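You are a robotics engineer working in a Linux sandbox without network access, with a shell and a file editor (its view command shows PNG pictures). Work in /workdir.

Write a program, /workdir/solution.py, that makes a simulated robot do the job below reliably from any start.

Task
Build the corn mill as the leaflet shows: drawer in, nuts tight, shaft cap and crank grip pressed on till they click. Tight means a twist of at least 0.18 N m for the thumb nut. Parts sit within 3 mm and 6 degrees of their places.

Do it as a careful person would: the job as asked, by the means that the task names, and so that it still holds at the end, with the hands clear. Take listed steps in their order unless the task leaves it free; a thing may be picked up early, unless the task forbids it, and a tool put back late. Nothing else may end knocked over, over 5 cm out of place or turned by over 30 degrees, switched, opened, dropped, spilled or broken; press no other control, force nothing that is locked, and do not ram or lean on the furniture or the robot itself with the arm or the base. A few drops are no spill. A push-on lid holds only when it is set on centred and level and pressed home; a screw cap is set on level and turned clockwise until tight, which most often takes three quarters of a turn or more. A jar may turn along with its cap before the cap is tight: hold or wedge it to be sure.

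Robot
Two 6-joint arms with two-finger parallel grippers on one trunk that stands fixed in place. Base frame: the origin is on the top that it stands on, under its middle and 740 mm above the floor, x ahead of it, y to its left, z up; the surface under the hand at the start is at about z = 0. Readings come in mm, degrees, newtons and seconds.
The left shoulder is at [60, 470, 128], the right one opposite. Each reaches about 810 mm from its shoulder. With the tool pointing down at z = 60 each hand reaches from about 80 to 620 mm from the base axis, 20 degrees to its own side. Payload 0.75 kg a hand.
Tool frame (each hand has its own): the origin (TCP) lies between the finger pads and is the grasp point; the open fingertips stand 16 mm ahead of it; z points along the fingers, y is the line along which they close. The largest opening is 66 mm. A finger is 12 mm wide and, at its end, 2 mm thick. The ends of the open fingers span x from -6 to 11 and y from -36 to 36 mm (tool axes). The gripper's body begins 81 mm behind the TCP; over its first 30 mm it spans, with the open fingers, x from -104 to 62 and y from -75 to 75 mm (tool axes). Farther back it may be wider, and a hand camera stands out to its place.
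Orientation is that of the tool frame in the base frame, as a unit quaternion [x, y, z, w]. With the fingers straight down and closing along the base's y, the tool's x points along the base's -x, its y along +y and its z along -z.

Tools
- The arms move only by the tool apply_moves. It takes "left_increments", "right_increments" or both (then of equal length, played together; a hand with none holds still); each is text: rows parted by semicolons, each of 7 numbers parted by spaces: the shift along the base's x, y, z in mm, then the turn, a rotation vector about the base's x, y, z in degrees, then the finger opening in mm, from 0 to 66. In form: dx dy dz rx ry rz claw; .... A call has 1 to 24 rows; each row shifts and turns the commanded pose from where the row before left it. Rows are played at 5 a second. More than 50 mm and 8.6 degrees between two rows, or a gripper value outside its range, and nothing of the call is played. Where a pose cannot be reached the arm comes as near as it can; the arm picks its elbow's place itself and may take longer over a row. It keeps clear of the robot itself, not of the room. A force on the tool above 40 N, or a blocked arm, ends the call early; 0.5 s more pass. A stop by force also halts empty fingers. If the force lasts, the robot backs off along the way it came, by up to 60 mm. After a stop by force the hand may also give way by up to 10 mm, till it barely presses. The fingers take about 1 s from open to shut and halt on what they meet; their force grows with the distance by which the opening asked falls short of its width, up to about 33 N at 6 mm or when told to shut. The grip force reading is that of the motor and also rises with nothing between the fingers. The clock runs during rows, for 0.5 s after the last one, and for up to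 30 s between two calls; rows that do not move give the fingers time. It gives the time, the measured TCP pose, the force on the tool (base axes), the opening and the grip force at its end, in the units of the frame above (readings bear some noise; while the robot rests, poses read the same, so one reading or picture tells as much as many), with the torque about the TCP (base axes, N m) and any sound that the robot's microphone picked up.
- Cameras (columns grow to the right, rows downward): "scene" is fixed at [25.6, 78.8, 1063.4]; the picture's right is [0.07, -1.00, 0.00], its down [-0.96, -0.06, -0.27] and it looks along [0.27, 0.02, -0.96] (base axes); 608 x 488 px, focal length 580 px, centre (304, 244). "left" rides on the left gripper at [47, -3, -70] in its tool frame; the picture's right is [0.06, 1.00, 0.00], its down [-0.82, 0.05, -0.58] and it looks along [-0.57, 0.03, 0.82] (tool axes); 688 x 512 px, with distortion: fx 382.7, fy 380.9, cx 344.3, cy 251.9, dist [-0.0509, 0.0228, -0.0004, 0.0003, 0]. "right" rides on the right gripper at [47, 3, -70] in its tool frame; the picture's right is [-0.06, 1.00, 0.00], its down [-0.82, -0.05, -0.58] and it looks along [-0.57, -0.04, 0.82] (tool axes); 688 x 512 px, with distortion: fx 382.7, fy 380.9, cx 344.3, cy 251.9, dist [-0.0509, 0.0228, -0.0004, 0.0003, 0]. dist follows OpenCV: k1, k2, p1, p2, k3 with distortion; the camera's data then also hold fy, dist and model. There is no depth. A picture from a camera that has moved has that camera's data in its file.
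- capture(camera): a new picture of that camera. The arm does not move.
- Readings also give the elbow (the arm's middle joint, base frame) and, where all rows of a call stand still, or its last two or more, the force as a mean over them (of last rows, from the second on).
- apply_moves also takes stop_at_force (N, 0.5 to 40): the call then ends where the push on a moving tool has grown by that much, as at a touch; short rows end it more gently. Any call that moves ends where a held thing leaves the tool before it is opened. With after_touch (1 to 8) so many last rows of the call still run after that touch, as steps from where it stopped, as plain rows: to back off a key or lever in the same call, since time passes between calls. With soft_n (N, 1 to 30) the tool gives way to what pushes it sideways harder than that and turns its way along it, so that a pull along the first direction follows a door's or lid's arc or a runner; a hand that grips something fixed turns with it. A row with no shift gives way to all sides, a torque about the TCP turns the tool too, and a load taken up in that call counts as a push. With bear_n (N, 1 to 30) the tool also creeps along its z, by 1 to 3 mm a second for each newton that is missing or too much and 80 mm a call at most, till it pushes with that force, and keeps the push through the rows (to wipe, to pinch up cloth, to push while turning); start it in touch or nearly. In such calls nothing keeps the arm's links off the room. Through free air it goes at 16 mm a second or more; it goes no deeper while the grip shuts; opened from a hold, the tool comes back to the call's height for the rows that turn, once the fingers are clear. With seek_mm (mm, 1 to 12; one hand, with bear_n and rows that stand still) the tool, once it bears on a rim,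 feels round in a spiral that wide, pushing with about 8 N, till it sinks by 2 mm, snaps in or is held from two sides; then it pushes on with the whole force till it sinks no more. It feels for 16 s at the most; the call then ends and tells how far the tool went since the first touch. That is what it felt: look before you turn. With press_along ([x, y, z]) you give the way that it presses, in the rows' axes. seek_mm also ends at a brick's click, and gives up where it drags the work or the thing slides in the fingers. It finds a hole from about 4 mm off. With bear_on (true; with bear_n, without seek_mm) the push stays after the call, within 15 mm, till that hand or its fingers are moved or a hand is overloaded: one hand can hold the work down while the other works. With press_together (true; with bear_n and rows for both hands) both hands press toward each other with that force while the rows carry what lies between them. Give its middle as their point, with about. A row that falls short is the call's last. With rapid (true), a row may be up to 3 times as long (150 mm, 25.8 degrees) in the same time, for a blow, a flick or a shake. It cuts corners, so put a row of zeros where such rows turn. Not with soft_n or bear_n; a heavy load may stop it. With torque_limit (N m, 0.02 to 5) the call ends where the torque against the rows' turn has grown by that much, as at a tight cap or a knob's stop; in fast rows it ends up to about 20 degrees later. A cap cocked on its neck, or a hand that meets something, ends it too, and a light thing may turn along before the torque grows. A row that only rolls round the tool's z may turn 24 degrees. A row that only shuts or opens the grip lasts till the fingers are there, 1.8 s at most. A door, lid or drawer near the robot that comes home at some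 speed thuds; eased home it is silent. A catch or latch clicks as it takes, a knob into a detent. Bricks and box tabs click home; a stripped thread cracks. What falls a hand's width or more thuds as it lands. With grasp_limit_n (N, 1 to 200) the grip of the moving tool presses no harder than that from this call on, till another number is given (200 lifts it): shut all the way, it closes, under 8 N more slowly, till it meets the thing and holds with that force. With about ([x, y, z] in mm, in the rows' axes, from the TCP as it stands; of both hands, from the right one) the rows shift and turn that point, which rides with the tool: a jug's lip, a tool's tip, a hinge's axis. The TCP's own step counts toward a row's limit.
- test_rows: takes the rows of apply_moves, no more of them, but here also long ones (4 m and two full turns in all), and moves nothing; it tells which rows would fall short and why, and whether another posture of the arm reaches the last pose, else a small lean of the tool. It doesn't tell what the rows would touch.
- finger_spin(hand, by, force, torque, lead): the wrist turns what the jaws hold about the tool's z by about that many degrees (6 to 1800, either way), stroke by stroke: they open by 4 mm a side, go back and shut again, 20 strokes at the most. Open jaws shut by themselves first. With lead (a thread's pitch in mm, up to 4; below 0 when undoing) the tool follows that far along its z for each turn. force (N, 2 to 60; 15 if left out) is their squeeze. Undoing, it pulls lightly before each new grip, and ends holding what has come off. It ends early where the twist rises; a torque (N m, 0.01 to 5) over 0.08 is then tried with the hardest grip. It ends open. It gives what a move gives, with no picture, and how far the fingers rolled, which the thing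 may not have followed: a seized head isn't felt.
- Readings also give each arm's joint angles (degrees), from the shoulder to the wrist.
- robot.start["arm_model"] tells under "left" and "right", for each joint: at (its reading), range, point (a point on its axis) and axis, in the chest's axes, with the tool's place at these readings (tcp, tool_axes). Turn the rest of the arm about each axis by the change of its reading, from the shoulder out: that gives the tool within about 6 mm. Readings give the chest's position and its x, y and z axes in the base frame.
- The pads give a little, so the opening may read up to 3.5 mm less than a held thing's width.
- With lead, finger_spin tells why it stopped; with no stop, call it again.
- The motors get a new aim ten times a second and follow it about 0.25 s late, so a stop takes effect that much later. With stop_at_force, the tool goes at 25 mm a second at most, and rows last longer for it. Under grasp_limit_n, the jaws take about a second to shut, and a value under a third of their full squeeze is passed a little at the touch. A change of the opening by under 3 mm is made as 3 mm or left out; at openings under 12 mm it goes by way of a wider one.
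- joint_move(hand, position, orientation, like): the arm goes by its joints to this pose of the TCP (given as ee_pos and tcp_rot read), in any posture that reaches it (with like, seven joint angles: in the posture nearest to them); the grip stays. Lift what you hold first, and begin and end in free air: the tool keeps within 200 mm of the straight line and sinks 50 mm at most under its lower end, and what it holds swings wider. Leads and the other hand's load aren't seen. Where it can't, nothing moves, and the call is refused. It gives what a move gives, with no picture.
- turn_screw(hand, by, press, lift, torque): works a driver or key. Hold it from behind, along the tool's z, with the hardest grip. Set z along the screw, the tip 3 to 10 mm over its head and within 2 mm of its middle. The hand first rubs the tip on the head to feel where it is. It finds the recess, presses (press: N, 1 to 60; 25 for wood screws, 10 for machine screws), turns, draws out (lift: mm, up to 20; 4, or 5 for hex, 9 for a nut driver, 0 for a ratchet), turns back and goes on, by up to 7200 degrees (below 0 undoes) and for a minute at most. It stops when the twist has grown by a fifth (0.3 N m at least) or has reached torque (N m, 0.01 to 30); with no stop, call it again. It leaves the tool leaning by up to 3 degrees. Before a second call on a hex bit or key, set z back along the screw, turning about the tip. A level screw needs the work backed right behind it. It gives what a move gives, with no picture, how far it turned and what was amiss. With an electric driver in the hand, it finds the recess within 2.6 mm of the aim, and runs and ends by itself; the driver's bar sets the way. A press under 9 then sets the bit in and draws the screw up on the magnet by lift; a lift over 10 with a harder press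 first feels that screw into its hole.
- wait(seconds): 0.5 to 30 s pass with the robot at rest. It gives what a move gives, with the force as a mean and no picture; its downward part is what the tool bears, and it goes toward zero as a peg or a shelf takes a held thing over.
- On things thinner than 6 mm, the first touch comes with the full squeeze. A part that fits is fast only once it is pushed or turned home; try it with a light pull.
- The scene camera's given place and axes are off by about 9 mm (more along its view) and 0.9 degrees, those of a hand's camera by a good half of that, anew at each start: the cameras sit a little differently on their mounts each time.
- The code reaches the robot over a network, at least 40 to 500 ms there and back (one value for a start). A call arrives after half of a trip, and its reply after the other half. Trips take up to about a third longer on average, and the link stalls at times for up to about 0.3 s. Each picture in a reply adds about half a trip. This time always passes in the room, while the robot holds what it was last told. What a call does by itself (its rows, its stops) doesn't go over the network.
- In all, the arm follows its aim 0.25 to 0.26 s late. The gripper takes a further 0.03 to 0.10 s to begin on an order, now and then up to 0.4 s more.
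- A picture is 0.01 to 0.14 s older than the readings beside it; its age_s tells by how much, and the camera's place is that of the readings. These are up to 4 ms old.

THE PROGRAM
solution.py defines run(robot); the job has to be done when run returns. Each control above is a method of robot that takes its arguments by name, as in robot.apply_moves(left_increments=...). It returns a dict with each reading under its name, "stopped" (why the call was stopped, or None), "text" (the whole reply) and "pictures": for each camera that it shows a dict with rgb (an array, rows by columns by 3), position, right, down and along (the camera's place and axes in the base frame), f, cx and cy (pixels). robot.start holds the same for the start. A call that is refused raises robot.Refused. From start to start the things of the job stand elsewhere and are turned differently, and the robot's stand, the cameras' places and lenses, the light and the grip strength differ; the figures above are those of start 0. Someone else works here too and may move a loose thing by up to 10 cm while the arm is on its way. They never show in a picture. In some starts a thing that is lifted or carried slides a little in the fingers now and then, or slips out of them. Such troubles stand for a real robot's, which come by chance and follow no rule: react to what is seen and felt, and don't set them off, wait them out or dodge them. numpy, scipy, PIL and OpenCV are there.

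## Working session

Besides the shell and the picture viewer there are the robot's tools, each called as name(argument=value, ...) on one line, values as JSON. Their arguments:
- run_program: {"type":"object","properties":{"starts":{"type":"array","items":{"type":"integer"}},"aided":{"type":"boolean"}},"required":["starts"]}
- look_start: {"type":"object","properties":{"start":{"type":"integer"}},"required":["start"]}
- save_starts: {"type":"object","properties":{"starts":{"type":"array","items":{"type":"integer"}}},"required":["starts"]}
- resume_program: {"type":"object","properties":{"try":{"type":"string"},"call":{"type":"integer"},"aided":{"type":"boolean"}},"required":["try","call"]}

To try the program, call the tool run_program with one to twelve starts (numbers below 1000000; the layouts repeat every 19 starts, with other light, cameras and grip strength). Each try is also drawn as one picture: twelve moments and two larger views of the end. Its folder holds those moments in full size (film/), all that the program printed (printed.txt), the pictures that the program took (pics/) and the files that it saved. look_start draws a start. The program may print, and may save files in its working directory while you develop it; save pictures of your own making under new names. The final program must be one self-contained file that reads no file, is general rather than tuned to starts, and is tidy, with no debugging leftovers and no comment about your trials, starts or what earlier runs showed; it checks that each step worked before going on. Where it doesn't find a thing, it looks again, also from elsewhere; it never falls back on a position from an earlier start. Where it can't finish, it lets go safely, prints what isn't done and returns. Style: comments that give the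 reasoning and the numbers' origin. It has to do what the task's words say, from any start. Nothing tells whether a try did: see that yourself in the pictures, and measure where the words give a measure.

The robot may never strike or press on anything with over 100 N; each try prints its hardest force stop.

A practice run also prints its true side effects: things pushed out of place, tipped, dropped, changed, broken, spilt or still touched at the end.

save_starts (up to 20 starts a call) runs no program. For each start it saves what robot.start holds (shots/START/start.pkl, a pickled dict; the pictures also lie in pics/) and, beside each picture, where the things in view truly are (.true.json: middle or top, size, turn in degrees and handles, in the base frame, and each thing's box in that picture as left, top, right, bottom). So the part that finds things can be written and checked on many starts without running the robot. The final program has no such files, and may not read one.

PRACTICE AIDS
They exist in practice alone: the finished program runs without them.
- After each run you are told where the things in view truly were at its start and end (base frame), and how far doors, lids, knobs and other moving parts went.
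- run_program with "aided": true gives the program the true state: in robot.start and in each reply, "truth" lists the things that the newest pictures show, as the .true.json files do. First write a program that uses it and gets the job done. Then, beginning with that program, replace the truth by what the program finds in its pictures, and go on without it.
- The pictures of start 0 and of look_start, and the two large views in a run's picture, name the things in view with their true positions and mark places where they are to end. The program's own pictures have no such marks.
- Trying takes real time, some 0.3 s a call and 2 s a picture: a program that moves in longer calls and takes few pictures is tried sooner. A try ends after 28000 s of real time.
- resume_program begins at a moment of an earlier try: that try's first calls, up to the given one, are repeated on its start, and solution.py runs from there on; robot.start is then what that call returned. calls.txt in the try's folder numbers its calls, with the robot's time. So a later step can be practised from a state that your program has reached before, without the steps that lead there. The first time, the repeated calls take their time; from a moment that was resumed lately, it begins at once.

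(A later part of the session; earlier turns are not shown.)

```bash
cd /workdir && python3 dev/calls.py 031_start67 740 815 left | cut -c1-230; cat dev/calls.py
```

```text
740 [ 85.9 124.7 195. ] F [ 1. -7. -1.] T 0.01 w 34.5 q6 167.4  
741 [ 85.5 123.9 195.9] F [ 0. -6.  0.] T -0.02 w 34.5 q6 167.2  
742 [ 85.6 123.4 193.9] F [-0.  3.  1.] T -0.03 w 34.5 q6 167.3  
743 [ 86.4 123.3 193.1] F [0. 8. 1.] T -0.02 w 24.8 q6 167.3  
744 [ 86.3 123.3 191.9] F [0. 4. 0.] T 0.08 w 24.8 q6 -165.6  
745 [ 86.4 123.4 191.9] F [-0. -1. -2.] T -0.02 w 24.8 q6 -165.6  
746 [ 86.3 124.6 192.2] F [-1.  2. -2.] T 0.0 w 34.9 q6 -165.6  
747 [ 86.  125.7 199.6] F [ 1. -1. -4.] T -0.01 w 34.9 q6 -165.4  
748 [ 86.2 123.3 203.9] F [ 1. -9.  2.] T 0.02 w 34.9 q6 9.6  
749 capture
750 [ 85.6 126.9 205.7] F [-1.  9. -6.] T -0.03 w 34.9 q6 167.0  
751 [ 86.1 122.6 196.3] F [ 1. -2.  5.] T -0.02 w 34.9 q6 166.9  
752 [ 86.1 123.6 197.3] F [  1. -10.   3.] T 0.0 w 34.9 q6 166.9  
753 [ 86.2 123.  194.9] F [ 0. -1.  4.] T 0.01 w 34.9 q6 166.9  
754 [ 85.4 124.4 195.1] F [  0. -10.  -0.] T 0.04 w 34.9 q6 166.8  
755 [ 85.8 124.1 194.6] F [-0.  0.  4.] T 0.01 w 34.9 q6 166.8  
756 [ 86.3 124.3 193.2] F [-1.  5.  0.] T 0.02 w 24.7 q6 166.8  
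757 [ 86.1 123.9 192. ] F [ 0. -5.  4.] T 0.06 w 24.5 q6 -166.2  
758 [ 86.2 124.  192. ] F [-2.  3. -5.] T 0.05 w 24.5 q6 -166.2  
759 [ 86.7 126.2 192.4] F [-2.  8. -5.] T 0.0 w 34.5 q6 -166.4  
760 [ 85.9 125.1 198.5] F [-0. -3. -3.] T 0.03 w 34.5 q6 -165.8  
761 [ 86.  122.3 202.4] F [  1. -12.   4.] T -0.02 w 34.5 q6 9.5  
762 capture
763 [ 85.3 126.1 204.6] F [-0.  6. -3.] T -0.01 w 34.5 q6 167.3  
764 [ 85.6 123.9 194.7] F [-1. -1.  5.] T -0.01 w 34.5 q6 167.1  
765 [ 86.8 124.1 195.7] F [  0. -11.   2.] T -0.06 w 34.5 q6 167.1  
766 [ 86.5 124.2 195.7] F [  2. -10.   1.] T -0.04 w 23.8 q6 166.8  
767 [ 84.1 129.6 195.7] F [-2. 11.  9.] T 0.06 w 20.2 q6 -25.1 stopped in row 11 (left hand): the torque gre 
768 [ 80.9 131.5 195.1] F [-3. 16. 16.] T -0.11 w 14.8 q6 -24.9  
769 [ 87.  126.4 192.8] F [-1.  5.  7.] T -0.19 w 35.2 q6 -26.0  
770 [ 86.3 125.2 191.4] F [-4. 25.  3.] T -0.29 w 35.9 q6 -25.4  
771 [ 71.8 126.8 191.5] F [-7. 22. 10.] T -0.55 w 35.0 q6 10.5  
772 capture
773 [ 71.4 126.3 191.6] F [-10.  26.   6.] T -0.5 w 35.2 q6 11.1  
774 [ 58.8 117.2 191.5] F [-3. 22. 15.] T -0.4 w 34.3 q6 12.1  
775 [ 57.9 116.2 191.5] F [-5. 29.  8.] T -0.36 w 34.9 q6 12.2  
776 [ 57.6 115.9 191.6] F [-7. 30.  7.] T -0.46 w 34.9 q6 12.6  
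777 [ 57.6 115.8 191.6] F [-7. 30.  5.] T -0.49 w 35.0 q6 12.7  
778 [ 58.4 115.8 192.5] F [-9. 23. -5.] T -0.4 w 35.2 q6 13.3  
779 [ 60.4 114.3 194.1] F [-8. 21. -6.] T -0.33 w 35.4 q6 13.5  
780 [ 60.6 114.2 194.3] F [-10.  20.  -4.] T -0.36 w 35.4 q6 13.5  
781 [ 85.4 106.4 217.8] F [ 0.  5. -6.] T 0.04 w 34.7 q6 15.4  
782 [112.8 159.3 276.4] F [-0. -2. -5.] T 0.04 w 65.6 q6 -0.9  
783 capture
784 [ 30.2 124.9 278.1] F [ 0. 10. -8.] T -0.05 w 65.6 q6 53.2  
785 capture
786 [ 54.7 102.2 219.2] F [-0. -1.  5.] T -0.01 w 34.7 q6 32.7  
787 [ 53.3 102.7 205.6] F [ 1. -1.  4.] T 0.02 w 34.7 q6 31.9  
788 [ 53.3 102.8 205.3] F [-0. -0.  4.] T 0.0 w 34.7 q6 31.9  
789 capture
790 [ 52.8 105.4 200.2] F [-0.  5. -2.] T -0.03 w 34.7 q6 164.5  
791 [ 52.9 103.  195.8] F [  1. -12.   4.] T 0.01 w 34.7 q6 164.5  
792 [ 52.7 103.2 194.9] F [  2. -13.   3.] T 0.02 w 34.7 q6 164.9  
793 [ 53.1 102.7 195.4] F [  0. -13.   3.] T -0.04 w 34.7 q6 165.1  
794 [ 53.  103.1 195.4] F [ -1. -13.   4.] T -0.03 w 34.7 q6 165.3  
795 [ 53.4 103.2 195.2] F [  0. -11.   2.] T -0.02 w 24.8 q6 165.5  
796 [ 53.4 103.3 195.1] F [1. 2. 0.] T -0.31 w 24.7 q6 161.0 stopped in row 2 (left hand): the torque grew 
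797 [ 53.5 104.2 195. ] F [  1. -21.   5.] T -0.05 w 24.7 q6 161.1  
798 [ 52.1 108.6 192.5] F [  1. -12.   2.] T -0.02 w 34.7 q6 161.3  
799 [ 51.1 110.  192.3] F [-0. -1. -4.] T 0.02 w 34.7 q6 161.3  
800 [ 63.6 104.  198.2] F [  5. -10.  -3.] T 0.43 w 35.5 q6 34.4  
801 capture
802 [ 63.5 103.3 198.6] F [  5. -13.  -1.] T 0.4 w 35.5 q6 31.9  
803 [ 62.6 104.6 198.4] F [  9. -22.  11.] T 0.22 w 35.0 q6 36.1  
804 [ 58.  107.7 198.2] F [ 8. -8.  5.] T 0.3 w 34.9 q6 35.5  
805 [ 55.  108.8 198.5] F [10. -2.  6.] T 0.21 w 34.5 q6 34.3  
806 [ 34.6 112.3 192.7] F [ 1. -0.  4.] T -0.02 w 34.7 q6 32.5  
807 [ 36.  113.1 191.7] F [1. 4. 1.] T -0.01 w 34.7 q6 33.2  
808 [ 42.2 111.7 191.6] F [-0.  9. -3.] T -0.02 w 34.7 q6 33.9  
809 [ 42.2 111.6 191.7] F [ 0.  9. -3.] T -0.02 w 34.7 q6 33.9  
810 [ 42.6 114.9 207.1] F [-1. -1. -7.] T 0.0 w 34.7 q6 33.9  
811 [ 83.6 164.  280.2] F [-1. -2. -6.] T 0.01 w 65.6 q6 -2.6  
812 capture
813 [ 23.6 129.7 277.3] F [ 1.  8. -6.] T 0.01 w 65.6 q6 52.5  
814 capture
import sys; sys.path.insert(0,'/workdir/dev')
from devlib import *
L=load(sys.argv[1]); h=sys.argv[4] if len(sys.argv)>4 else 'left'; base=int(os.environ.get('BASE',0))
for i in range(int(sys.argv[2]),int(sys.argv[3])):
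    n,k,o=L[i-base]
    if h+'_ee_pos' in o: print(i,np.round(o[h+'_ee_pos'],1),'F',np.round(o[h+'_force'],0),'T',round(o[h+'_wrist_torque'][2],2),'w',o[h+'_grip_width'],'q6',o[h+'_joint angles'][6],str(o['stopped'] or '')[:45],o.get('heard') or '')
    else: print(i,n)
```

```bash
cd /workdir && cat src/78_hands.py src/79_stand.py src/90_run.py src/00_head.txt
```

```text
# ----------------------------------------------------------------------------- taking and putting

def opening(kind):
    return min(66.0, kind.width + 18)


def hover(thing, tool):
    """How far above its hold a hand waits, with the fingertips just over the thing's top."""
    return max(14.0, thing.blocks()[:, 6].max() + 14 - carry(tool, (3.5, 0, 16))[2])


# To stand a fallen part up: the point of it that is taken, its width there, and the lean from
# which it will drop back on its foot when let go, with some margin.
RIGHTING = {SPRING: ((0, 0, 7), 15.6, 28), SHAFT: ((0, 0, 58), 9.8, 8), RING: ((0, 0, 20), 47.6, 32), HOPPER: ((0, 0, 14), 55.8, 27),
            PILLAR: ((0, 0, 50), 15.8, 3), NUT: ((0, 0, 10), 24.7, 22), COLLAR: ((0, 0, 11), 33.4, 35), GRIP: ((0, 0, 26), 30.0, 15),
            CAP: ((0, 0, 7), 18.0, 28), BRIDGE: ((0, 0, 6), 12.0, 45), CRANK: ((34, 0, 4), 11.0, 45)}
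TWO_ENDED = (SPRING, RING, PILLAR, COLLAR, BRIDGE)    # these are the same either way up
# Steps from that point to others, by which a long part can be drawn out of a tight place.
CLEARING_STEPS = {SHAFT: np.outer((-10, 15, 40), UP), PILLAR: np.outer((-38, -11, 16), UP),
                  BRIDGE: np.outer((-40, 0, 40), heading(0)), CRANK: np.outer((-10, 25), heading(0))}


class Hands(Finder):
    def awkwardness(self, arm, tool, rise, width, blocks):
        """What speaks against working at this pose and `rise` above it: little room, a twisted
        wrist, a stretched arm, a leaning hand, a miss there before."""
        high = drawn_back(tool, rise)
        if arm.joints_for(high) is None:
            return np.inf
        space = min(self.clear(arm, T, width, blocks) for T in (tool, high))
        if space < 1:
            return np.inf
        q, stretch = arm.joints_for(tool, 601.0), np.linalg.norm(carry(high, (0, 0, -200)) - arm.shoulder)
        missed = sum(np.linalg.norm(gap(tool, other)) < 25 for other in arm.misses)
        return (2 * max(0, 10 - space) + abs(q[5]) / 25 + max(0, abs(q[5]) - 150) + abs(q[3]) / 6
                + max(0, stretch - 560) / 3 + (180 - lean_of(tool)) / 3 + 60 * missed)

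    def can_take(self, arm, thing):
        blocks, tools = self.blocks(thing, *self.trays), (thing.place @ hold for hold in thing.kind.holds)
        return thing.upright and any(self.awkwardness(arm, T, hover(thing, T), opening(thing.kind), blocks) < np.inf for T in tools)

    def choose(self, arm, thing, places, rise, extra=lambda tool: 0):
        """The best way to hold a thing, given where it is and the places where it may go."""
        kind, blocks = thing.kind, self.blocks(thing, *self.trays)
        costs, best = {}, (np.inf, None, None)
        for hold in kind.holds:
            tool = thing.place @ hold
            if (180 - lean_of(tool)) / 1.5 > best[0]:
                continue
            first = self.awkwardness(arm, tool, hover(thing, tool), opening(kind), blocks)
            for place in places if first < best[0] else ():
                tool = place @ hold
                key = tuple(np.round(tool[:3].ravel(), 1))
                if key not in costs:
                    costs[key] = self.awkwardness(arm, tool, rise, kind.width + 9, blocks) + extra(tool)
                if first + costs[key] < best[0]:
                    best = (first + costs[key], hold, place)
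        if best[1] is None:
            raise Trouble(f"the {arm.hand} hand finds no way to take the {kind.name}")
        return best[1:]

    def take(self, arm, thing, hold, widths, rise):
        """Come down `rise` mm with open fingers and close them on a thing, whose width lies
        between two values."""
        goal, claw = thing.place @ hold, arm.claw
        try:
            arm.settle(drawn_back(goal, rise - 6), within=1.5, tries=3)
            arm.go(drawn_back(goal, 3), 12)
            arm.settle(goal, within=0.9, tries=4)
            closed = arm.grip(0)
            if not max(0.8, min(widths) - 4.8) < closed < max(widths) + 4:
                arm.misses.append(goal)
                arm.grip(claw)
                arm.go(drawn_back(goal, rise), 20)
                raise Trouble(f"the fingers closed to {closed:.1f} mm on the {thing.kind.name}")
        except Trouble:
            if not thing.fitted:
                thing.lose()
            raise
        # Closing centres the thing between the pads.
        arm.held, arm.hold = thing, inverse(arm.tool) @ thing.place
        arm.hold[1, 3] = inverse(hold)[1, 3]
        thing.rest, thing.seat = thing.rest if thing.fitted else thing.place, None

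    def pick(self, arm, thing, hold):
        """Take a standing part and lift it clear of the tray's pegs."""
        kind = thing.kind
        rise = hover(thing, thing.place @ hold)
        above = drawn_back(thing.place @ hold, rise)
        self.clear_for(arm)
        # Fingers that are nearly shut would hide most of a thing that is held by its wall.
        self.travel(arm, above, 66 if kind.width < 5 and self.clear(arm, above, 66, self.blocks()) > 5 else opening(kind))
        if not self.sight(snap(arm), thing):
            thing.lose()
            raise Trouble(f"the {kind.name} is no longer where it was")
        if arm.claw != opening(kind):
            arm.grip(opening(kind))
        self.take(arm, thing, hold, [kind.width], rise)
        arm.go(shifted(thing.place @ hold, 24 * UP), 15)

    def let_go(self, arm, rise):
        thing, tool = arm.held, arm.tool
        thing.place = tool @ arm.hold
        arm.relax()
        arm.grip(arm.width + 12)
        arm.held = None
        back = tool @ pose(at=(0, 0, -55))
        if thing.kind is HOPPER and arm.claw > 50 and arm.joints_for(back, 601.0) is not None:
            # It was held round its neck, and fingers that rose from there would tip the funnel over.
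            arm.go(back, 15)
            tool, rise = back, rise - 30
        while rise > 0 and arm.joints_for(drawn_back(tool, rise), 601.0) is None:
            rise -= 5
        arm.go(drawn_back(tool, max(rise, 0)), 20)

    def put(self, arm, place):
        """Stand the held thing on the table."""
        thing = arm.held
        thing.rest = place
        self.travel(arm, shifted(place, 14 * UP) @ inverse(arm.hold))
        self.sight_held(snap(arm))
        goal = place @ inverse(arm.hold)
        arm.go(shifted(goal, 5 * UP), 15)
        arm.advance(goal, -UP, 2.5, 4.0, press=True)
        note("put", gap(arm.tool, goal)[2], arm.force)
        thing.place = place
        self.let_go(arm, hover(thing, goal))
        thing.place = shifted(place, (thing.at - place[:3, 3]) * (1, 1, 0))

    def spots(self, mill_at, blocks):
        """Points of the table that both hands reach, and what speaks against each as a place to
        hand over, with the mill at mill_at: a long reach, little room, the mill under the arm."""
        points = grid(range(105, 340, 15), range(-90, 100, 15))
        reach = np.max([np.linalg.norm((points - arm.shoulder)[:, :2], axis=1) for arm in self.arms], axis=0)
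        space = table_room(points, blocks)
        to_mill = (np.asarray(mill_at)[..., None, :] - points)[..., :2]
        to_shoulder = unit((self.left.shoulder - points)[:, :2])
        beside = np.abs(to_mill[..., 0] * to_shoulder[:, 1] - to_mill[..., 1] * to_shoulder[:, 0])
        apart = np.linalg.norm(to_mill, axis=-1)
        cost = (reach - 470) / 2 + 2 * np.maximum(0, reach - 530) + np.maximum(0, 65 - space) + np.maximum(0, 190 - apart)
        return points, cost + np.maximum(0, 100 - beside) / 3 + 999 * ((space < 35) | (apart < 135))

    def set_down(self, arm):
        """Get rid of a held part, if it can be done where it stood last. Should it have swung
        too far in the fingers to be stood up, it is laid down as it hangs."""
        thing, blocks = arm.held, self.blocks()
        mill_at = self.mill.haunt[:3] if self.mill.place is None else self.mill.at
        points, costs = self.spots(mill_at, self.blocks(self.mill))
        options = [(0.0, thing.rest)]
        for more, rot in ((30, thing.rest[:3, :3]), (200, (arm.tool @ arm.hold)[:3, :3])):
            for k, yaw in itertools.product(np.argsort(costs)[:24:4], range(0, 360, 30)):
                place = upright(*points[k], yaw) @ resting(thing.kind, rot)
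                if room(carry(place, skin(thing.kind)), blocks) > 10:
                    options.append((more + costs[k] / 5, place))
        blocks = self.blocks(*self.trays)
        _, place = min(options, key=lambda o: o[0] + self.awkwardness(arm, o[1] @ inverse(arm.hold), 20, arm.width + 12, blocks))
        self.put(arm, place)
        if lean_of(place) > 3:
            thing.lose()

    def lower(self, arm):
        """The last resort: bring a held part straight down till it bears on something, and let go."""
        foot = carry(arm.tool @ arm.hold, skin(arm.held.kind))[:, 2].min()
        arm.advance(shifted(arm.tool, -foot * UP), -UP, 4.0, 5.0, press=True)
        self.let_go(arm, 40)

    def hand_over(self, thing):
        """The right hand stands a part on the table where the left hand can take it."""
        blocks = self.blocks(thing)
        points, costs = self.spots(self.mill.at, self.blocks(thing, self.mill))
        for k in np.argsort(costs)[:24:3]:
            places = [upright(*points[k], yaw) for yaw in range(0, 360, 15)]
            places = [T for T in places if room(carry(T, skin(thing.kind)), blocks) > 15 and (
                thing.kind.round or all(self.left.joints_for(T @ hold) is not None for hold in thing.kind.holds))]
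            try:
                hold, place = self.choose(self.right, thing, places, 35)
                self.choose(self.left, Thing(thing.kind, place), [place], 0)
            except Trouble:
                continue
            self.pick(self.right, thing, hold)
            return self.put(self.right, place)
        raise Trouble(f"there is no place to hand over the {thing.kind.name}")

    def headroom(self, tool, width):
        """How far the hand, from a little above its fingertips on, stays over table and trays."""
        points = hand_skin(round(width))
        points = carry(tool, points[points[:, 2] < -12])
        return min(points[:, 2].min(), room(points, np.vstack([tray.blocks() for tray in self.trays])))

    def righting_holds(self, kind, place):
        """The ways to take a fallen part: the tool's pose, the level axis about which the part has
        to be turned up, and how far the hand leans about that axis against the turn."""
        middle = carry(place, RIGHTING[kind][0])
        if lean_of(place) < 160:
            axes = [unit(np.cross(place[:3, 2], UP))]
        else:
            axes = [heading(a) for a in (range(0, 360, 30) if kind.round else yaw_of(place) + np.array([0, 180]))]
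        # A round part is taken across its axis, so the hand can lean; a long one only from above.
        for axis, lean, side in itertools.product(axes, (0, 15, 25, 35, 43) if kind.round else (0,), (-90, 90)):
            tool = self.reaching(middle, turn(-lean * axis) @ pinch((0, 0, 0), bearing(axis) + side + 90 * (not kind.round))[:3, :3])
            # The hopper's funnel is in the way of fingers that come from its side.
            if kind is not HOPPER or tool[:3, 2] @ place[:3, 2] > -0.45:
                yield tool, axis, lean, side

    def reaching(self, point, rot):
        """The pose of a hand, turned so, whose fingertips reach 7 mm past a point, or as far as
        the table lets them."""
        tool = pose(rot, point) @ pose(at=(-3.5, 0, -9))
        return shifted(tool, UP * max(0.0, self.floor(point[None])[0] + 2 - carry(tool, [(-2, 0, 16), (9, 0, 16)])[:, 2].min()))

    def low_awkwardness(self, arm, tool, rise, claw, blocks):
        return self.awkwardness(arm, tool, rise, claw, blocks) if self.headroom(tool, claw) > 4 else np.inf

    def lay_down(self, arm, thing, hold, rot, claw, next_holds=()):
        """The cost and the hand's pose of the easiest way to bring a held part, turned so, just over
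        the table at a free spot; one of next_holds, if any are given, has to be possible there."""
        kind, blocks = thing.kind, self.blocks(thing)
        points, costs = self.spots(self.mill.at, self.blocks(thing, self.mill))
        costs = costs + 3 * np.maximum(0, 85 - table_room(points, blocks))
        place, options = resting(kind, rot), [(np.inf, None)]
        place = shifted(place, UP * max(0.0, 3 - carry(place @ hold, hand_skin(round(claw)))[:, 2].min()))
        place = shifted(place, -carry(place, LOOKS[kind][2]) * (1, 1, 0))
        for k, yaw in itertools.product(np.argsort(costs)[:21:5], range(0, 360, 30)):
            there = upright(*points[k], yaw) @ place
            if room(carry(there, skin(kind)), blocks) > 10:
                cost = self.low_awkwardness(arm, there @ hold, hover(Thing(kind, there), there @ hold) + 10, claw, blocks) + costs[k] / 5
                if next_holds and cost < np.inf:
                    cost += min([200] + [self.low_awkwardness(arm, there @ other, 30, claw, blocks) for other in next_holds])
                options.append((cost, there @ hold))
        return min(options, key=lambda option: option[0])

    def righting_plans(self, arm, thing, place):
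        """Ever better plans that turn a part, lying at this place, most nearly by a quarter turn
        toward upright: cost, that place, the part's width, the hand's poses to take and to leave it."""
        kind, loose = thing.kind, self.blocks(thing, *self.trays)
        _, width, slack = RIGHTING[kind]
        need, best, known, claw = min(lean_of(place), 96.0), np.inf, {}, min(66.0, width + 17)
        for tool, axis, lean, side in self.righting_holds(kind, place):
            first = self.low_awkwardness(arm, tool, hover(thing, tool), claw, loose)
            for angle in {min(need, lean + more) for more in (30, 40, 47, 53)}:
                cost = first + 2 * (need - angle)
                if cost < best and need - angle <= slack + 6 * (need > 95.9):
                    key = (lean, side, angle, kind.round or round(bearing(axis)))
                    if key not in known:
                        known[key] = self.lay_down(arm, thing, inverse(place) @ tool, turn(angle * axis) @ place[:3, :3], claw)
                    if cost + known[key][0] < best:
                        best = cost + known[key][0]
                        yield best, place, [width], tool, known[key][1]

    def clearing_plans(self, arm, thing):
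        """Plans, as above, that take a part anyhow and only carry it to where there is more room."""
        kind, place, loose = thing.kind, thing.place, self.blocks(thing, *self.trays)
        points, ways = carry(place, skin(kind)), []
        middles = [carry(place, np.add(RIGHTING[kind][0], step)) for step in CLEARING_STEPS.get(kind, [0])]
        for middle, yaw, lean in itertools.product(middles, range(0, 360, 15), (0, 20, -20, 40, -40)):
            near = points[np.abs((points - middle) @ heading(yaw)) < 30]
            width = max(np.ptp(near @ heading(yaw + 90)), RIGHTING[kind][1])
            if width < RIGHTING[kind][1] + 15:
                tool = self.reaching(middle, pinch((0, 0, 0), yaw, lean)[:3, :3])
                ways.append((self.low_awkwardness(arm, tool, hover(thing, tool), min(66.0, width + 17), loose) + width, tool, width))
        leaning = [] if thing.upright else [way[0] for way in self.righting_holds(kind, place) if way[2] > 30 or not kind.round]
        after = [inverse(place) @ tool for tool in leaning[:4]]
        for first, tool, width in sorted(ways, key=lambda way: way[0])[:3]:
            cost, leave = self.lay_down(arm, thing, inverse(place) @ tool, place[:3, :3], min(66.0, width + 17), after)
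            if first + cost < np.inf:
                yield first + cost, place, [8.0, width], tool, leave

    def make_room(self, thing):
        """Stand a loose part that hems this one in aside, at a free spot away from the mill."""
        trays, others = np.vstack([tray.blocks() for tray in self.trays]), [t for t in self.parts if t is not thing and not t.fitted]
        apart = {other: table_room(carry(other.place, skin(other.kind)), thing.blocks()).min() for other in others}
        for other, arm in itertools.product(sorted(others, key=apart.get), self.arms):
            if apart[other] < 45 and self.can_take(arm, other):
                points = other.at * (1, 1, 0) + grid(range(-180, 181, 20), range(-180, 181, 20))
                wide = np.linalg.norm(skin(other.kind)[:, :2], axis=1).max()
                costs = (np.linalg.norm(points - other.at, axis=1) / 4 + np.maximum(0, 330 - np.linalg.norm(points - self.mill.at, axis=1))
                         + 3 * np.maximum(0, wide + 60 - table_room(points, self.blocks(other, *self.trays))))
                # Not on a tray's rim, nor out beyond the right tray, where a cloth lies.
                costs += 999 * ((np.abs(table_room(points, trays)) < wide + 12) | (points[:, 1] < self.trays[0].at[1] - 110))
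                points[:, 2] = self.floor(points)
                hold, place = self.choose(arm, other, [upright(*points[k], yaw_of(other.place)) for k in np.argsort(costs)[:12]], 30)
                self.pick(arm, other, hold)
                return self.put(arm, place)
        raise Trouble(f"the {thing.kind.name} cannot be taken where it is")

    def right_up(self, thing):
        """Turn a fallen part by up to a quarter turn toward upright and set it down again, or at
        least get it out of a place that is too tight for that."""
        kind, plans = thing.kind, []
        arms = [arm for arm in self.arms if arm.range_to(thing.at) < 680 and kind in RIGHTING]
        if not thing.upright:
            places = [thing.place] + [thing.place @ pose(turn([180, 0, 0]), kind.height * UP)] * (kind in TWO_ENDED)
            plans = [(*plan, arm) for arm in arms for place in places for plan in self.righting_plans(arm, thing, place)]
        plans = plans or [(*plan, arm) for arm in arms for plan in self.clearing_plans(arm, thing)]
        if not plans:
            return self.make_room(thing)
        _, thing.place, widths, tool, leave, arm = min(plans, key=lambda plan: plan[0])
        note("righting", kind.name, arm.hand, min(p[0] for p in plans), widths, np.r_[lean_of(thing.place), 180 - lean_of(tool), 180 - lean_of(leave), lean_of(leave @ inverse(tool) @ thing.place)])
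        hold = inverse(thing.place) @ tool
        self.clear_for(arm)
        view = self.look_at(arm, carry(thing.place, LOOKS[kind][2]), 0, 125)
        if view is not None and not self.sight(view, thing):
            thing.lose()
            raise Trouble(f"the {kind.name} is no longer where it lay")
        rise = hover(thing, thing.place @ hold)
        self.travel(arm, drawn_back(thing.place @ hold, rise), min(66.0, max(widths) + 17))
        self.take(arm, thing, hold, widths, rise)
        arm.go(shifted(arm.tool, 24 * UP), 15)
        self.put(arm, leave @ inverse(hold))
        thing.lose()


# ------------------------------------------------------------------------------- placing the body

def beyond(excess):
    return (excess > 0) * (2500 + 150 * excess)


class Stand(Hands):
    """Brings the body to where the left hand can work on it from straight above."""

    slides = 0    # how often it has been slid for the present purpose

    def plan_stand(self, with_lane, gain):
        """The points over which to slide the body to the best stand. That is 300 to 370 mm from
        the left shoulder, near a place for handing over and, at first, has a free lane in front
        of its opening. The drawer passes over the trays' rims, so those may lie in the lane."""
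        arm, now = self.left, self.mill.place
        fitted = [part for part in self.parts if part.fitted]
        blocks = self.blocks(self.mill, *fitted)
        xs, ys = (now[k, 3] + 8 * np.arange(np.ceil((a - now[k, 3]) / 8), (b - now[k, 3]) / 8)
                  for k, a, b in ((0, 100, 560), (1, -140, 400)))
        stands = grid(xs, ys)
        outline = np.vstack([skin(MILL)[::2]] + [carry(part.seat, skin(DRAWER))[::2] for part in fitted if part.kind is DRAWER])
        outline = cv2.convexHull(outline[:, :2].astype(np.float32))[:, 0]
        foot = np.vstack([np.linspace(a, b, 1 + int(np.linalg.norm(b - a) / 14), False) for a, b in zip(outline, np.roll(outline, 1, 0))])
        space = np.min([table_room(stands + now[:3, :2] @ p, blocks) for p in foot], axis=0)

        reach = np.linalg.norm((stands - arm.shoulder)[:, :2], axis=1)
        moved = np.linalg.norm((stands - now[:3, 3])[:, :2], axis=1)
        cost = 3 * np.maximum(0, reach - 370) + 3 * np.maximum(0, 300 - reach) + 0.3 * moved + gain * (moved > 1)
        cost += self.spots(stands, blocks)[1].min(axis=1) + 2 * np.maximum(0, 30 - space)
        # What is beyond a limit costs much, yet is still better than giving up.
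        cost += beyond(12 - space) * (moved > 1) + beyond(reach - (520 if with_lane else 420))
        if with_lane:
            drawer = next(part for part in self.parts if part.kind is DRAWER)
            beside = self.blocks(self.mill, drawer, *self.trays)
            lane = np.min([table_room(stands + now[:3, :3] @ p, beside) for p in grid(range(-52, 53, 26), range(-225, -64, 20))], axis=0)
            hand = np.linalg.norm((stands + now[:3, :3] @ (0, -195, 0) - arm.shoulder)[:, :2], axis=1)
            cost += 4 * np.maximum(0, 30 - lane) + 2 * np.maximum(0, hand - 500) + beyond(10 - lane) + beyond(np.abs(hand - 387) - 168)

        least, chart = min(space[moved.argmin()] - 2, 12), space.reshape(len(xs), len(ys)).astype(np.float32)
        regions = cv2.connectedComponents((chart >= least).astype(np.uint8), connectivity=4)[1].ravel()
        cost += 99999 * (regions != regions[moved.argmin()])

        def free(a, b):
            cells = (np.linspace(a, b, 30)[..., :2] - (xs[0], ys[0])) / 8
            return cv2.remap(chart, cells[..., ::-1].reshape(30, -1, 2).astype(np.float32), None, cv2.INTER_LINEAR,
                             borderMode=cv2.BORDER_REPLICATE).min(axis=0) >= least

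        corners = stands[free(now[:3, 3], stands) & (space > 12)]
        for k in np.argsort(cost)[:300]:
            if cost[k] > 9000:
                break
            if free(now[:3, 3], stands[k]).all():
                return [stands[k]] if moved[k] > 1 else []
            through = corners[free(corners, stands[k])] if len(corners) else corners
            if len(through):
                detour = np.linalg.norm(through - now[:3, 3], axis=1) + np.linalg.norm(through - stands[k], axis=1)
                return [through[(detour - 3 * np.minimum(table_room(through, blocks), 120)).argmin()], stands[k]]
        raise Trouble("there is no free place for the mill")

    def grasp_to_slide(self, way):
        """The tool pose, in the body's frame, and the post that it takes: the pin, or a rod where
        the pin is out of reach. The hand stands upright and closes along the pull: so the pads
        cannot slip off, and they keep the body from tipping."""
        arm, mill, options = self.left, self.mill, []
        others = self.blocks(mill)
        for x in (0, ROD, -ROD):
            rods = mill.blocks()[[k for k, at in ((4, ROD), (5, -ROD)) if at != x]]
            for yaw, lean in itertools.product((*range(-120, -59, 10), *range(60, 121, 10)), (0, 8, 16)):
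                tool = pinch(carry(mill.place, (x, 0, 90 + lean / 3)), bearing(way) + yaw, lean)
                if self.clear(arm, tool, 26, np.vstack([rods, others])) > 2.5:
                    cost = abs(x) + abs(abs(yaw) - 90) + 3 * lean + abs(arm.joints_for(tool, 601.0)[5]) / 10
                    options.append((cost, inverse(mill.place) @ tool, x))
        if not options:
            raise Trouble("the mill's body is out of reach")
        return min(options, key=lambda option: option[0])[1:]

    def slide_mill(self, to):
        """The body weighs some 2.5 kg, too much to lift, so it is drawn over the table."""
        arm, mill = self.left, self.mill
        grasp, post = self.grasp_to_slide(to - mill.at)
        self.clear_for(arm)
        self.travel(arm, raised(arm, mill.place @ grasp, 215), 26)
        self.mill_picture(arm)
        tool, way = mill.place @ grasp, (to - mill.at) * (1, 1, 0)
        way *= min(1.0, (90 if post else 140) / np.linalg.norm(way))    # it turns as it goes, most when drawn by a rod
        for rise in (60, 35, 12):
            arm.go(raised(arm, tool, tool[2, 3] + rise), 20)
        arm.settle(tool, within=1.5, tries=3)
        if not 4 < arm.grip(0) < 13:
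            arm.grip(26)
            raise Trouble("the fingers did not close on the mill's pin")
        lead, along, stopped = np.array([0, 0, 8.0]), unit(way), True
        for _ in range(30):
            gone = arm.tool[:3, 3] - tool[:3, 3]
            left = (way - gone) @ along
            if left < 6 or gone[2] > 9 or arm.width < 3:
                break
            # The hand draws up by some 10 N, which eases the friction, and its order runs ahead.
            if stopped:
                arm.move(shifted(tool, gone * (1, 1, 0) + lead[2] * UP), 8, learn=False)
            aim = tool[:3, 3] + along * (gone @ along + min(left, 20))
            stopped = arm.move(pose(tool[:3, :3], aim + lead), 6, learn=False)
            miss = (aim - arm.tool[:3, 3]) * (1, 1, 0)
            lead = lead + np.clip(0.6 * miss, -8, 8) * (not stopped)
            lead[2] = np.clip(lead[2] + 0.4 * (arm.force[2] + 11), 0, 18)
            note("pull", bool(stopped), left, gone[2], lead, arm.force, arm.width)
        moved = (arm.tool[:3, 3] - tool[:3, 3]) * (1, 1, 0)
        arm.go(shifted(tool, moved), 10, learn=False)
        arm.relax()
        arm.grip(30)
        self.put_mill(shifted(mill.place, moved))
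        self.mark = None
        arm.go(shifted(arm.tool, 50 * UP), 20)
        arm.go(raised(arm, arm.tool, 225), 30)
        view = self.look_at(arm, mill.at + 60 * UP, 0, 215)
        if view is not None:
            turned = [nudged(mill.place, np.r_[np.zeros(5), yaw], carry(mill.place, (post, 0, 0))) for yaw in range(-85, 86, 5)]
            self.put_mill(levelled(max((slide(view, BODY, T, 12, blur=2) for T in turned), key=lambda t: t[1])[0], 0.0))
            note("turned", yaw_of(mill.place) - yaw_of(turned[17]))
        if view is None or not self.sight_mill(view, True):
            self.lose_mill()
            raise Trouble("the mill is not seen after sliding it")

    def place_mill(self, with_lane):
        # The longer it takes, the more a stand has to gain over the present one.
        while self.slides < 14:
            stops = self.plan_stand(with_lane, 60 * 1.7 ** max(0, self.slides - 1))
            note("stand", self.mill.at[:2], *(p[:2] for p in stops))
            if not stops:
                return
            self.slides += 1
            self.slide_mill(stops[0])


def run(robot):
    job = Job(robot)
    steps = job.steps()
    try:
        while steps:
            job.attempt(*steps[0][1:])
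            steps.pop(0)
        print("The mill is built.")
    except Trouble as trouble:
        print(f"Stopped, since {trouble}. Not done: " + "; ".join(step[0] for step in steps) + ".")
    finally:
        if not job.park():
            print("The hands could not be parked.")
"""Builds the hand corn mill in the order of its leaflet.

The hand cameras find and measure all things by fitting the edges of solid models, whose sizes
were measured from pictures of the parts. The mill's body serves as a landmark on which each arm
learns the errors of its readings. The body is slid to where the left hand can work on it from
straight above; the right hand brings over the parts that the left one cannot reach. Each step is
checked by sight, touch or sound, and is begun anew when a part has slipped, fallen or been moved.
"""
```

```bash
cd /workdir && cat src/40_parts.py && cat src/55_room.py | head -70
```

```text
# ------------------------------------------------------------------------------------ the mill's parts

ROD, ROD_TOP, PIN_TOP, DECK, THROW = 58.1, 184.0, 104.0, 75.5, 80.0
DECK_SHAPE = Shape([box(-73, 73, -67, 67, 66, DECK, crease=0.3),
                    Lathe([(30, DECK), (30, 83.5, 0.5), (25.3, 83.5, 0.5), (25.3, DECK, -1)], weight=0.5)])
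BODY = Shape([
    DECK_SHAPE,
    box(-78, 78, -65, 73, 2, 13.5, bevel=3, foot=0.3, weight=0.6),
    box(-69.7, -53.3, -65, 65, 12.5, 67, crease=0.5, weight=0.6),
    box(53.3, 69.7, -65, 65, 12.5, 67, crease=0.5, weight=0.6),
    box(-54, 54, 53, 65, 12.5, 67, weight=0),
    Lathe([(3.8, 73, -1), (3.8, PIN_TOP - 2), (2.3, PIN_TOP), (0, PIN_TOP)], weight=0.5),
    Line([(-69.7, 65, 13.5), (69.7, 65, 13.5)], (0, 1, 0), 0.5),
    *(Line([(s * 53.3, -65, 13.5), (s * 69.7, -65, 13.5)], (0, -1, 0), 0.5) for s in (-1, 1)),
    *(Line([(s * 69.7, -65, 13.5), (s * 69.7, 65, 13.5)], (s, 0, 0), 0.5) for s in (-1, 1)),
    *(Lathe([(3.8, DECK), (3.8, ROD_TOP - 2), (2.6, ROD_TOP), (0, ROD_TOP)], pose(at=(s * ROD, 0, 0))) for s in (-1, 1))])


def tube(radius, bore, height):
    return Lathe([(bore, 0, -1), (radius, 0), (radius, height, 0.5), (bore, height, 0.7), (bore, 0, -1)])


def pointing(at, yaw, lean=0.0, toward=None):
    """A tool pose with the fingers down and the camera looking along the bearing yaw. The
    fingertips are then swung out by lean, toward that bearing unless another is given."""
    out = heading(yaw if toward is None else toward)
    return pose(turn(lean * np.cross(out, UP)) @ turn([0, 0, yaw]) @ np.diag([-1.0, 1.0, -1.0]), at)


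def pinch(at, yaw, lean=0.0, toward=None):
    """The tool pose that has the middle of the fingertips' ends at a point."""
    return pointing(at, yaw, lean, toward) @ pose(at=(-3.5, 0, -16))


def round_holds(tips, step=15, leans=(0, 12, 24)):
    """Ways to take a turned part, with the fingertips `tips` above its foot. A leaning hand
    turns about a point 6 mm up the pads, so that they stay on the part."""
    return [pinch((0, 0, tips + 6), yaw, lean) @ pose(at=(0, 0, 6)) for lean in leans for yaw in range(0, 360, step)]


class Kind:
    """What is known of a part: its shape (origin at its foot, as it stands in the mill), the room
    that it takes (blocks: x, y, half length, half width, corner radius, top), the width at
    which it is held, the tool poses that hold it, and the turn after which it is the same again."""

    def __init__(self, name, shape, blocks, width=0.0, holds=(), period=360.0):
        self.name, self.shape, self.width, self.holds, self.period = name, shape, width, holds, period
        self.blocks = np.array(blocks, float).reshape(-1, 6)
        self.height, self.round = self.blocks[:, 5].max(), period < 20


def turned(name, solid, width, holds, period=15.0):
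    return Kind(name, Shape([solid]), [(0, 0, 0, 0, *solid.rz.max(axis=0))], width, holds, period)


MILL = Kind("mill body", BODY, [(0, 4, 75, 66, 3, 13.5), (0, 0, 72, 66, 1, DECK), (0, 0, 0, 0, 30, 83.5),
                                (0, 0, 0, 0, 3.8, PIN_TOP), (ROD, 0, 0, 0, 3.8, ROD_TOP), (-ROD, 0, 0, 0, 3.8, ROD_TOP)])
DRAWER = Kind("drawer", Shape([
    Shape([box(-51, 51, -47.3, 70.5, 0, 48.6, bevel=1.2, crease=0.2, foot=0.6)], hides=False),
    *(box(*wall, 0.5, 48.5, weight=0) for wall in ((-50, 50, -47, -44), (-50, 50, 66.5, 69.5), (-50, -47, -47, 69), (47, 50, -47, 69))),
    box(-50, 50, -47, 69, 0.5, 3.6, weight=0),
    *(Line([(-47, -44, z), (47, -44, z), (47, 66.5, z), (-47, 66.5, z), (-47, -44, z)], weight=0.5) for z in (3.7, 49)),
    Lathe([(4.3, 0), (4.3, 9, -1), (10.9, 10.5), (10.9, 19.7, 0.3), (8.2, 22.7), (0, 22.7)], pose(turn([90, 0, 0]), (0, -47, 26.4)))]),
    [(0, 11, 50, 58, 1, 49), (0, -59, 0, 0, 11, 36)], 4.0,
    [pinch((side * 23, -46, 25), 90 + side * 90) for side in (-1, 1)])
SPRING = turned("spring", Lathe([(5.1, 0, -1), (6.8, 0), (7.8, 1), (7.8, 13), (6.8, 14), (5.1, 13, 0.7), (5.1, 0, -1)]),
                15.6, round_holds(5))
SHAFT = Kind("burr shaft", Shape([Lathe([(0, 0), (15.1, 0), (8.6, 26.3, 0.5), (4.9, 26.3, -1), (4.9, 100.3), (4.3, 100.3, -1),
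                                         (4.3, 113.7), (2.9, 113.7, -1), (2.9, 124.5), (1.9, 126), (0, 126)])]),
             [(0, 0, 0, 0, 15, 27), (0, 0, 0, 0, 4.8, 126)], 7.2, round_holds(102.5), 15.0)
RING = turned("ring burr", Lathe([(16, 0, -1), (23.8, 0), (23.8, 40, 0.5), (18, 40, 0.4), (16, 38, 0.7), (16, 0, -1)]),
              47.6, round_holds(31))
HOPPER = Kind("hopper", Shape([Lathe([(24.5, 0, 0.5), (27.9, 0), (27.9, 32, -1), (43.6, 59), (43.6, 64, 0.3), (40.5, 64, 0.5),
                                      (40.5, 60, -1), (24.5, 32.3, 0.5), (24.5, 0, -1)])]),
              [(0, 0, 0, 0, 43.6, 64)], 4.5,
              [pinch(heading(side) * 34.2 + 44.3 * UP, side + way, 22.7, side + 180) for side in range(0, 360, 15) for way in (-90, 90)], 15.0)
PILLAR = turned("pillar", tube(7.9, 5.2, 78), 15.8, round_holds(61))
BRIDGE = Kind("bridge", Shape([box(-72, 72, -12, 12, 0, 12, crease=0.3, foot=0.6), Line(circle(0, 0, 12, 5.7)),
                               Line(circle(ROD, 0, 12, 4.9)), Line(circle(-ROD, 0, 12, 4.9))]),
              [(0, 0, 71, 11, 1, 12)], 24.0, [pinch((0, 0, 2.5), yaw) for yaw in (0, 180)], 180.0)
NUT = turned("thumb nut", Lathe([(5, 0, 0.7), (7.7, 0, 0.7), (7.7, 4.4, -1), (12.4, 4.4, 0.5), (12.4, 16, 0.5), (5, 16, 0.7), (5, 0, -1)]),
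             25.0, [hold @ pose(at=(3.5, 0, 0)) for hold in round_holds(4)])
COLLAR = turned("collar", tube(16.7, 5.4, 22), 33.4, round_holds(8))
CRANK = Kind("crank", Shape([
    Lathe([(0, 0), (10.9, 0), (10.9, 16, 0.4), (0, 16)]), Line(circle(0, 0, 16, 4.7, 6)),
    Prism([(5, 6.9), (5, -6.9)] + [(81 + 6.9 * np.sin(a), -6.9 * np.cos(a)) for a in np.radians(range(0, 181, 30))],
          0, 8, bevel=0.8, foot=0.6),
    Lathe([(3.9, 8), (3.9, 23), (3.2, 24), (0, 24)], pose(at=(THROW, 0, 0)))]),
    [(0, 0, 0, 0, 10.9, 16), (43, 0, 38, 0, 6.9, 8), (THROW, 0, 0, 0, 3.9, 24)], 21.8,
    [pointing((0, 0, 19.5), yaw) for yaw in (0, 180)])
GRIP = turned("crank grip", Lathe([(0, 0), (10.9, 0), (10.9, 18, -1), (15, 22), (15, 32, 0.3), (9, 37), (0, 37)]),
              30.0, round_holds(19))
CAP = turned("shaft cap", Lathe([(0, 0), (9, 0), (9, 13.2), (5, 17), (0, 17)]), 17.8, round_holds(4.5))


TRAY = Kind("tray", None, [(0, 0, 132, 92, 18, 12)], period=180.0)
TRAY_FLOOR = 4.0
PEG = Kind("peg", None, [(0, 0, 0, 0, 4, 15)])    # on the tray, one under each pillar
KIT = (DRAWER, SPRING, SHAFT, RING, HOPPER, PILLAR, PILLAR, BRIDGE, NUT, NUT, COLLAR, CRANK, GRIP, CAP)


# -------------------------------------------------------------------------------------- clearance

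# Blocks are rows of x, y, yaw, half length, half width, corner radius and top.
MAST = [(0, 0, 0, 0, 0, 52, 70), (0, 0, 0, 0, 0, 34, 130), (-35, 0, 0, 0, 0, 30, 240), (-80, 0, 0, 0, 0, 30, 700)]


class Thing:
    """One real part or tray: where it was last seen, and whether it sits in the mill."""

    def __init__(self, kind, place=None):
        self.kind, self.place = kind, place
        self.seat = None       # its pose in the mill, once it is on it
        self.snapped = False   # whether it has been heard to go home
        self.rest = None       # where it stood last on the table
        self.haunt = None      # once it is lost, a block within which it will be

    @property
    def fitted(self):
        return self.seat is not None

    @property
    def upright(self):
        return lean_of(self.place) < 20

    def lose(self, top=0.0):
        wide = np.linalg.norm(skin(self.kind)[:, :2], axis=1).max()
        self.haunt = np.array([*self.at[:2], 0, 0, 0, 100 + wide, max(top, self.kind.height + 4, min(2 * wide, 90))])
        self.place = self.seat = None

    @property
    def at(self):
        return self.place[:3, 3]

    def seen_as(self):
        return self.kind.shape.at(self.place)

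    def blocks(self, place=None):
        place = self.place if place is None else place
        b = self.kind.blocks
        if place is None:
            return np.array([(0, 0, 0, 0, 0, 999, self.kind.height + 4) if self.haunt is None else self.haunt])
        if lean_of(place) > 20:
            # Lying, it is covered by discs.
            p = carry(place, skin(self.kind))
            return np.c_[p[:, :2], np.zeros((len(p), 3)), np.full(len(p), 4.0), p[:, 2]]
        p = carry(place, np.c_[b[:, :2], b[:, 5]])
        return np.c_[p[:, :2], np.full(len(b), yaw_of(place)), b[:, 2:5], p[:, 2]]


@functools.lru_cache(None)
def skin(kind):
    """Points round a part's blocks, from its foot to their tops."""
    out = []
    for x, y, a, b, r, top in kind.blocks:
        us, vs = (np.linspace(-h, h, 1 + int(np.ceil(h / 6))) for h in (a, b))
        edge = [(u, v) for u in us for v in vs if abs(u) == a or abs(v) == b]
        ring = circle(0, 0, 0, r, max(4, int(r / 1.5)))[:-1, :2]
        flat = (np.array(edge)[:, None] + ring).reshape(-1, 2) + (x, y)
        out += [np.c_[flat, np.full(len(flat), z)] for z in np.linspace(0, top, 2 + int(top / 35))]
    return np.vstack(out)


@functools.lru_cache(None)
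def hand_skin(width):
    """Points on the underside of a hand (tool frame): the wedge-shaped fingers, the rail that
    they run on, the housing beyond it and the camera before it; and, since it may lean, on its sides."""
    def sheet(x0, x1, y, z):
        return [(u, v, z) for u in np.linspace(x0, x1, 1 + int((x1 - x0) / 9)) for v in np.linspace(-y, y, 1 + int(y / 4.5))]
```

```bash
cd /workdir && grep -n -i "stroke\|tight\|aim\|TROUBLE" runs/031_start67/notes.txt | cut -c1-200 | head -70; ls runs | tail -30; cat dev/devsol.py
```

```text
215:615 ## STEP 10 tighten the first nut
232:689 aim [-0.1 -0.4 0.3 0.1 -0.1 -0.0] [124.2 80.3] 128.66
233:691 stroke -165.70 False 24.00
235:703 aim [0.4 0.2 0.5 -0.2 0.0 0.0] [123.6 80.5] 128.44
236:705 stroke -165.70 False 23.80
238:715 aim [-0.1 -0.3 1.0 -0.2 -0.2 0.0] [123.7 80.3] 128.39
239:717 stroke -165.60 False 23.80
241:729 aim [0.2 0.6 1.9 -0.3 -0.2 0.0] [123.0 80.8] 127.78
242:731 stroke -165.90 False 24.50
244:742 aim [-0.5 -0.2 -1.2 0.1 0.2 0.0] [122.9 80.7] 127.82
245:744 stroke -165.60 False 24.80
247:755 aim [-0.1 0.5 -0.6 -0.1 0.0 0.0] [122.9 80.7] 127.84
248:757 stroke -166.20 False 24.50
250:765 aim [0.5 0.2 0.7 -0.2 -0.1 0.0] [123.2 81.0] 127.78
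252:767 stroke -25.10 True 20.20
254:779 aim [-3.8 -0.2 -0.3 0.0 0.1 0.0] [108.0 77.8] 137.71
255:780 TROUBLE the fingers did not close on the thumb nut
259:794 aim [0.1 0.5 0.1 0.4 0.5 0.0] [101.4 71.7] 144.45
261:796 stroke 161.00 True 24.70
263:808 aim [-5.4 4.4 -4.3 1.0 0.1 -0.0] [95.1 74.7] 142.27
264:809 TROUBLE the fingers did not close on the thumb nut
268:823 aim [0.3 0.4 0.8 -0.5 0.0 0.0] [97.2 72.1] 141.41
270:825 stroke 164.80 True 24.00
272:835 aim [-0.3 0.4 1.2 0.4 0.1 -0.0] [97.4 72.8] 141.34
273:851 tight [7.0 7.0 4.0 13.0 11.0 14.0 20.0 19.0 24.0 19.0 25.0 26.0 27.0 30.0 37.0] 23.80
276:857 == STATE 10 tighten the first nut 857 t 1238.90
277:857 ## STEP 11 tighten the second nut
290:920 aim [-0.0 0.1 -0.6 -0.0 0.2 -0.0] [97.8 72.2] 141.39
291:922 stroke -165.50 False 23.80
293:932 aim [-0.1 -0.1 1.0 -0.2 0.1 -0.0] [97.6 72.2] 141.34
294:934 stroke -165.20 False 23.80
296:942 aim [0.1 0.3 0.0 -0.1 0.1 -0.0] [97.5 72.2] 141.41
297:944 stroke -165.20 False 24.00
299:954 aim [-0.4 0.2 -0.9 0.0 0.1 0.0] [100.7 73.3] 143.42
300:956 stroke -165.50 False 24.00
302:968 aim [-0.3 -0.9 1.2 -0.3 0.2 -0.0] [104.7 75.4] 146.25
303:970 stroke -165.20 False 24.80
305:979 aim [-0.2 -0.4 1.0 -0.2 -0.1 0.0] [105.3 75.6] 146.72
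306:981 stroke -165.50 False 24.70
308:992 aim [0.0 -0.4 1.0 -0.3 0.0 -0.0] [107.6 77.0] 148.32
310:994 stroke -96.40 True 23.10
312:1005 aim [-0.2 -0.4 -1.3 -0.2 -0.0 -0.0] [108.7 77.4] 149.06
313:1008 tight [31.0 36.0] 24.80
316:1014 == STATE 11 tighten the second nut 1014 t 1465.50
026_start45
026_start46
026_start47
026_start48
026_start56
026_start58
026_start60
027_start61
027_start62
028_start49
028_start50
028_start51
028_start52
028_start53
028_start54
029_start50
030_start63
030_start64
030_start65
030_start66
030_start67
030_start68
030_start69
030_start70
030_start71
030_start72
031_start65
031_start67
031_start69
031_start72
import sys; sys.path.insert(0,'/workdir/dev')
from devlib import *
def tell_step(job,rb,thing):
    if 'truth' not in rb.start: return
    T=rb.capture(camera='scene').get('truth',[]); B=truth_of(T,'mill body')
    if B and isinstance(thing,Thing):
        for t in T:
            if t['name']==NAMES.get(thing.kind.name,thing.kind.name): note('TRUE',t['name'],carry(inverse(B[0]),t['centre']),t['foot_top_z'],'yaw',wrap(t['yaw']-yaw_of(B[0])),'tilt',t['tilt'])
def run_dev(robot,first=0,last=99,state=None,hook=None):
    if state: state=glob.glob('/workdir/runs/'+state.replace('/','*/'))[0]
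    rb=Log(robot,int(state.split('_')[-1][:-4]) if state else 0); k=-1
    try:
        job=restore(state,rb) if state else Job(rb)
        if hook: hook(job,rb)
        for k,(name,*step) in enumerate(job.steps()):
            if first<=k<=last:
                note('## STEP',k,name); job.attempt(*step); tell_step(job,rb,step[-1] if k==16 else step[1] if len(step)>1 else None); keep(job,f'{k} {name}')
        print('done' if last<99 or job.park() else 'not parked')
    except Exception:
        s=traceback.format_exc(); note('EXC',s.splitlines()[-1]); open('exc.txt','w').write(s); print('step',k,s.splitlines()[-1][:150])
    rb.save()
def exp(robot,state,f):
    base=int(state.split('_')[-1][:-4]); rb=Log(robot,base)
    try: f(restore(glob.glob('/workdir/runs/'+state.replace('/','*/'))[0],rb),rb)
    except Exception:
        s=traceback.format_exc(); note('EXC',s.splitlines()[-1]); open('exc.txt','w').write(s); print(s[-500:])
    rb.save()
```

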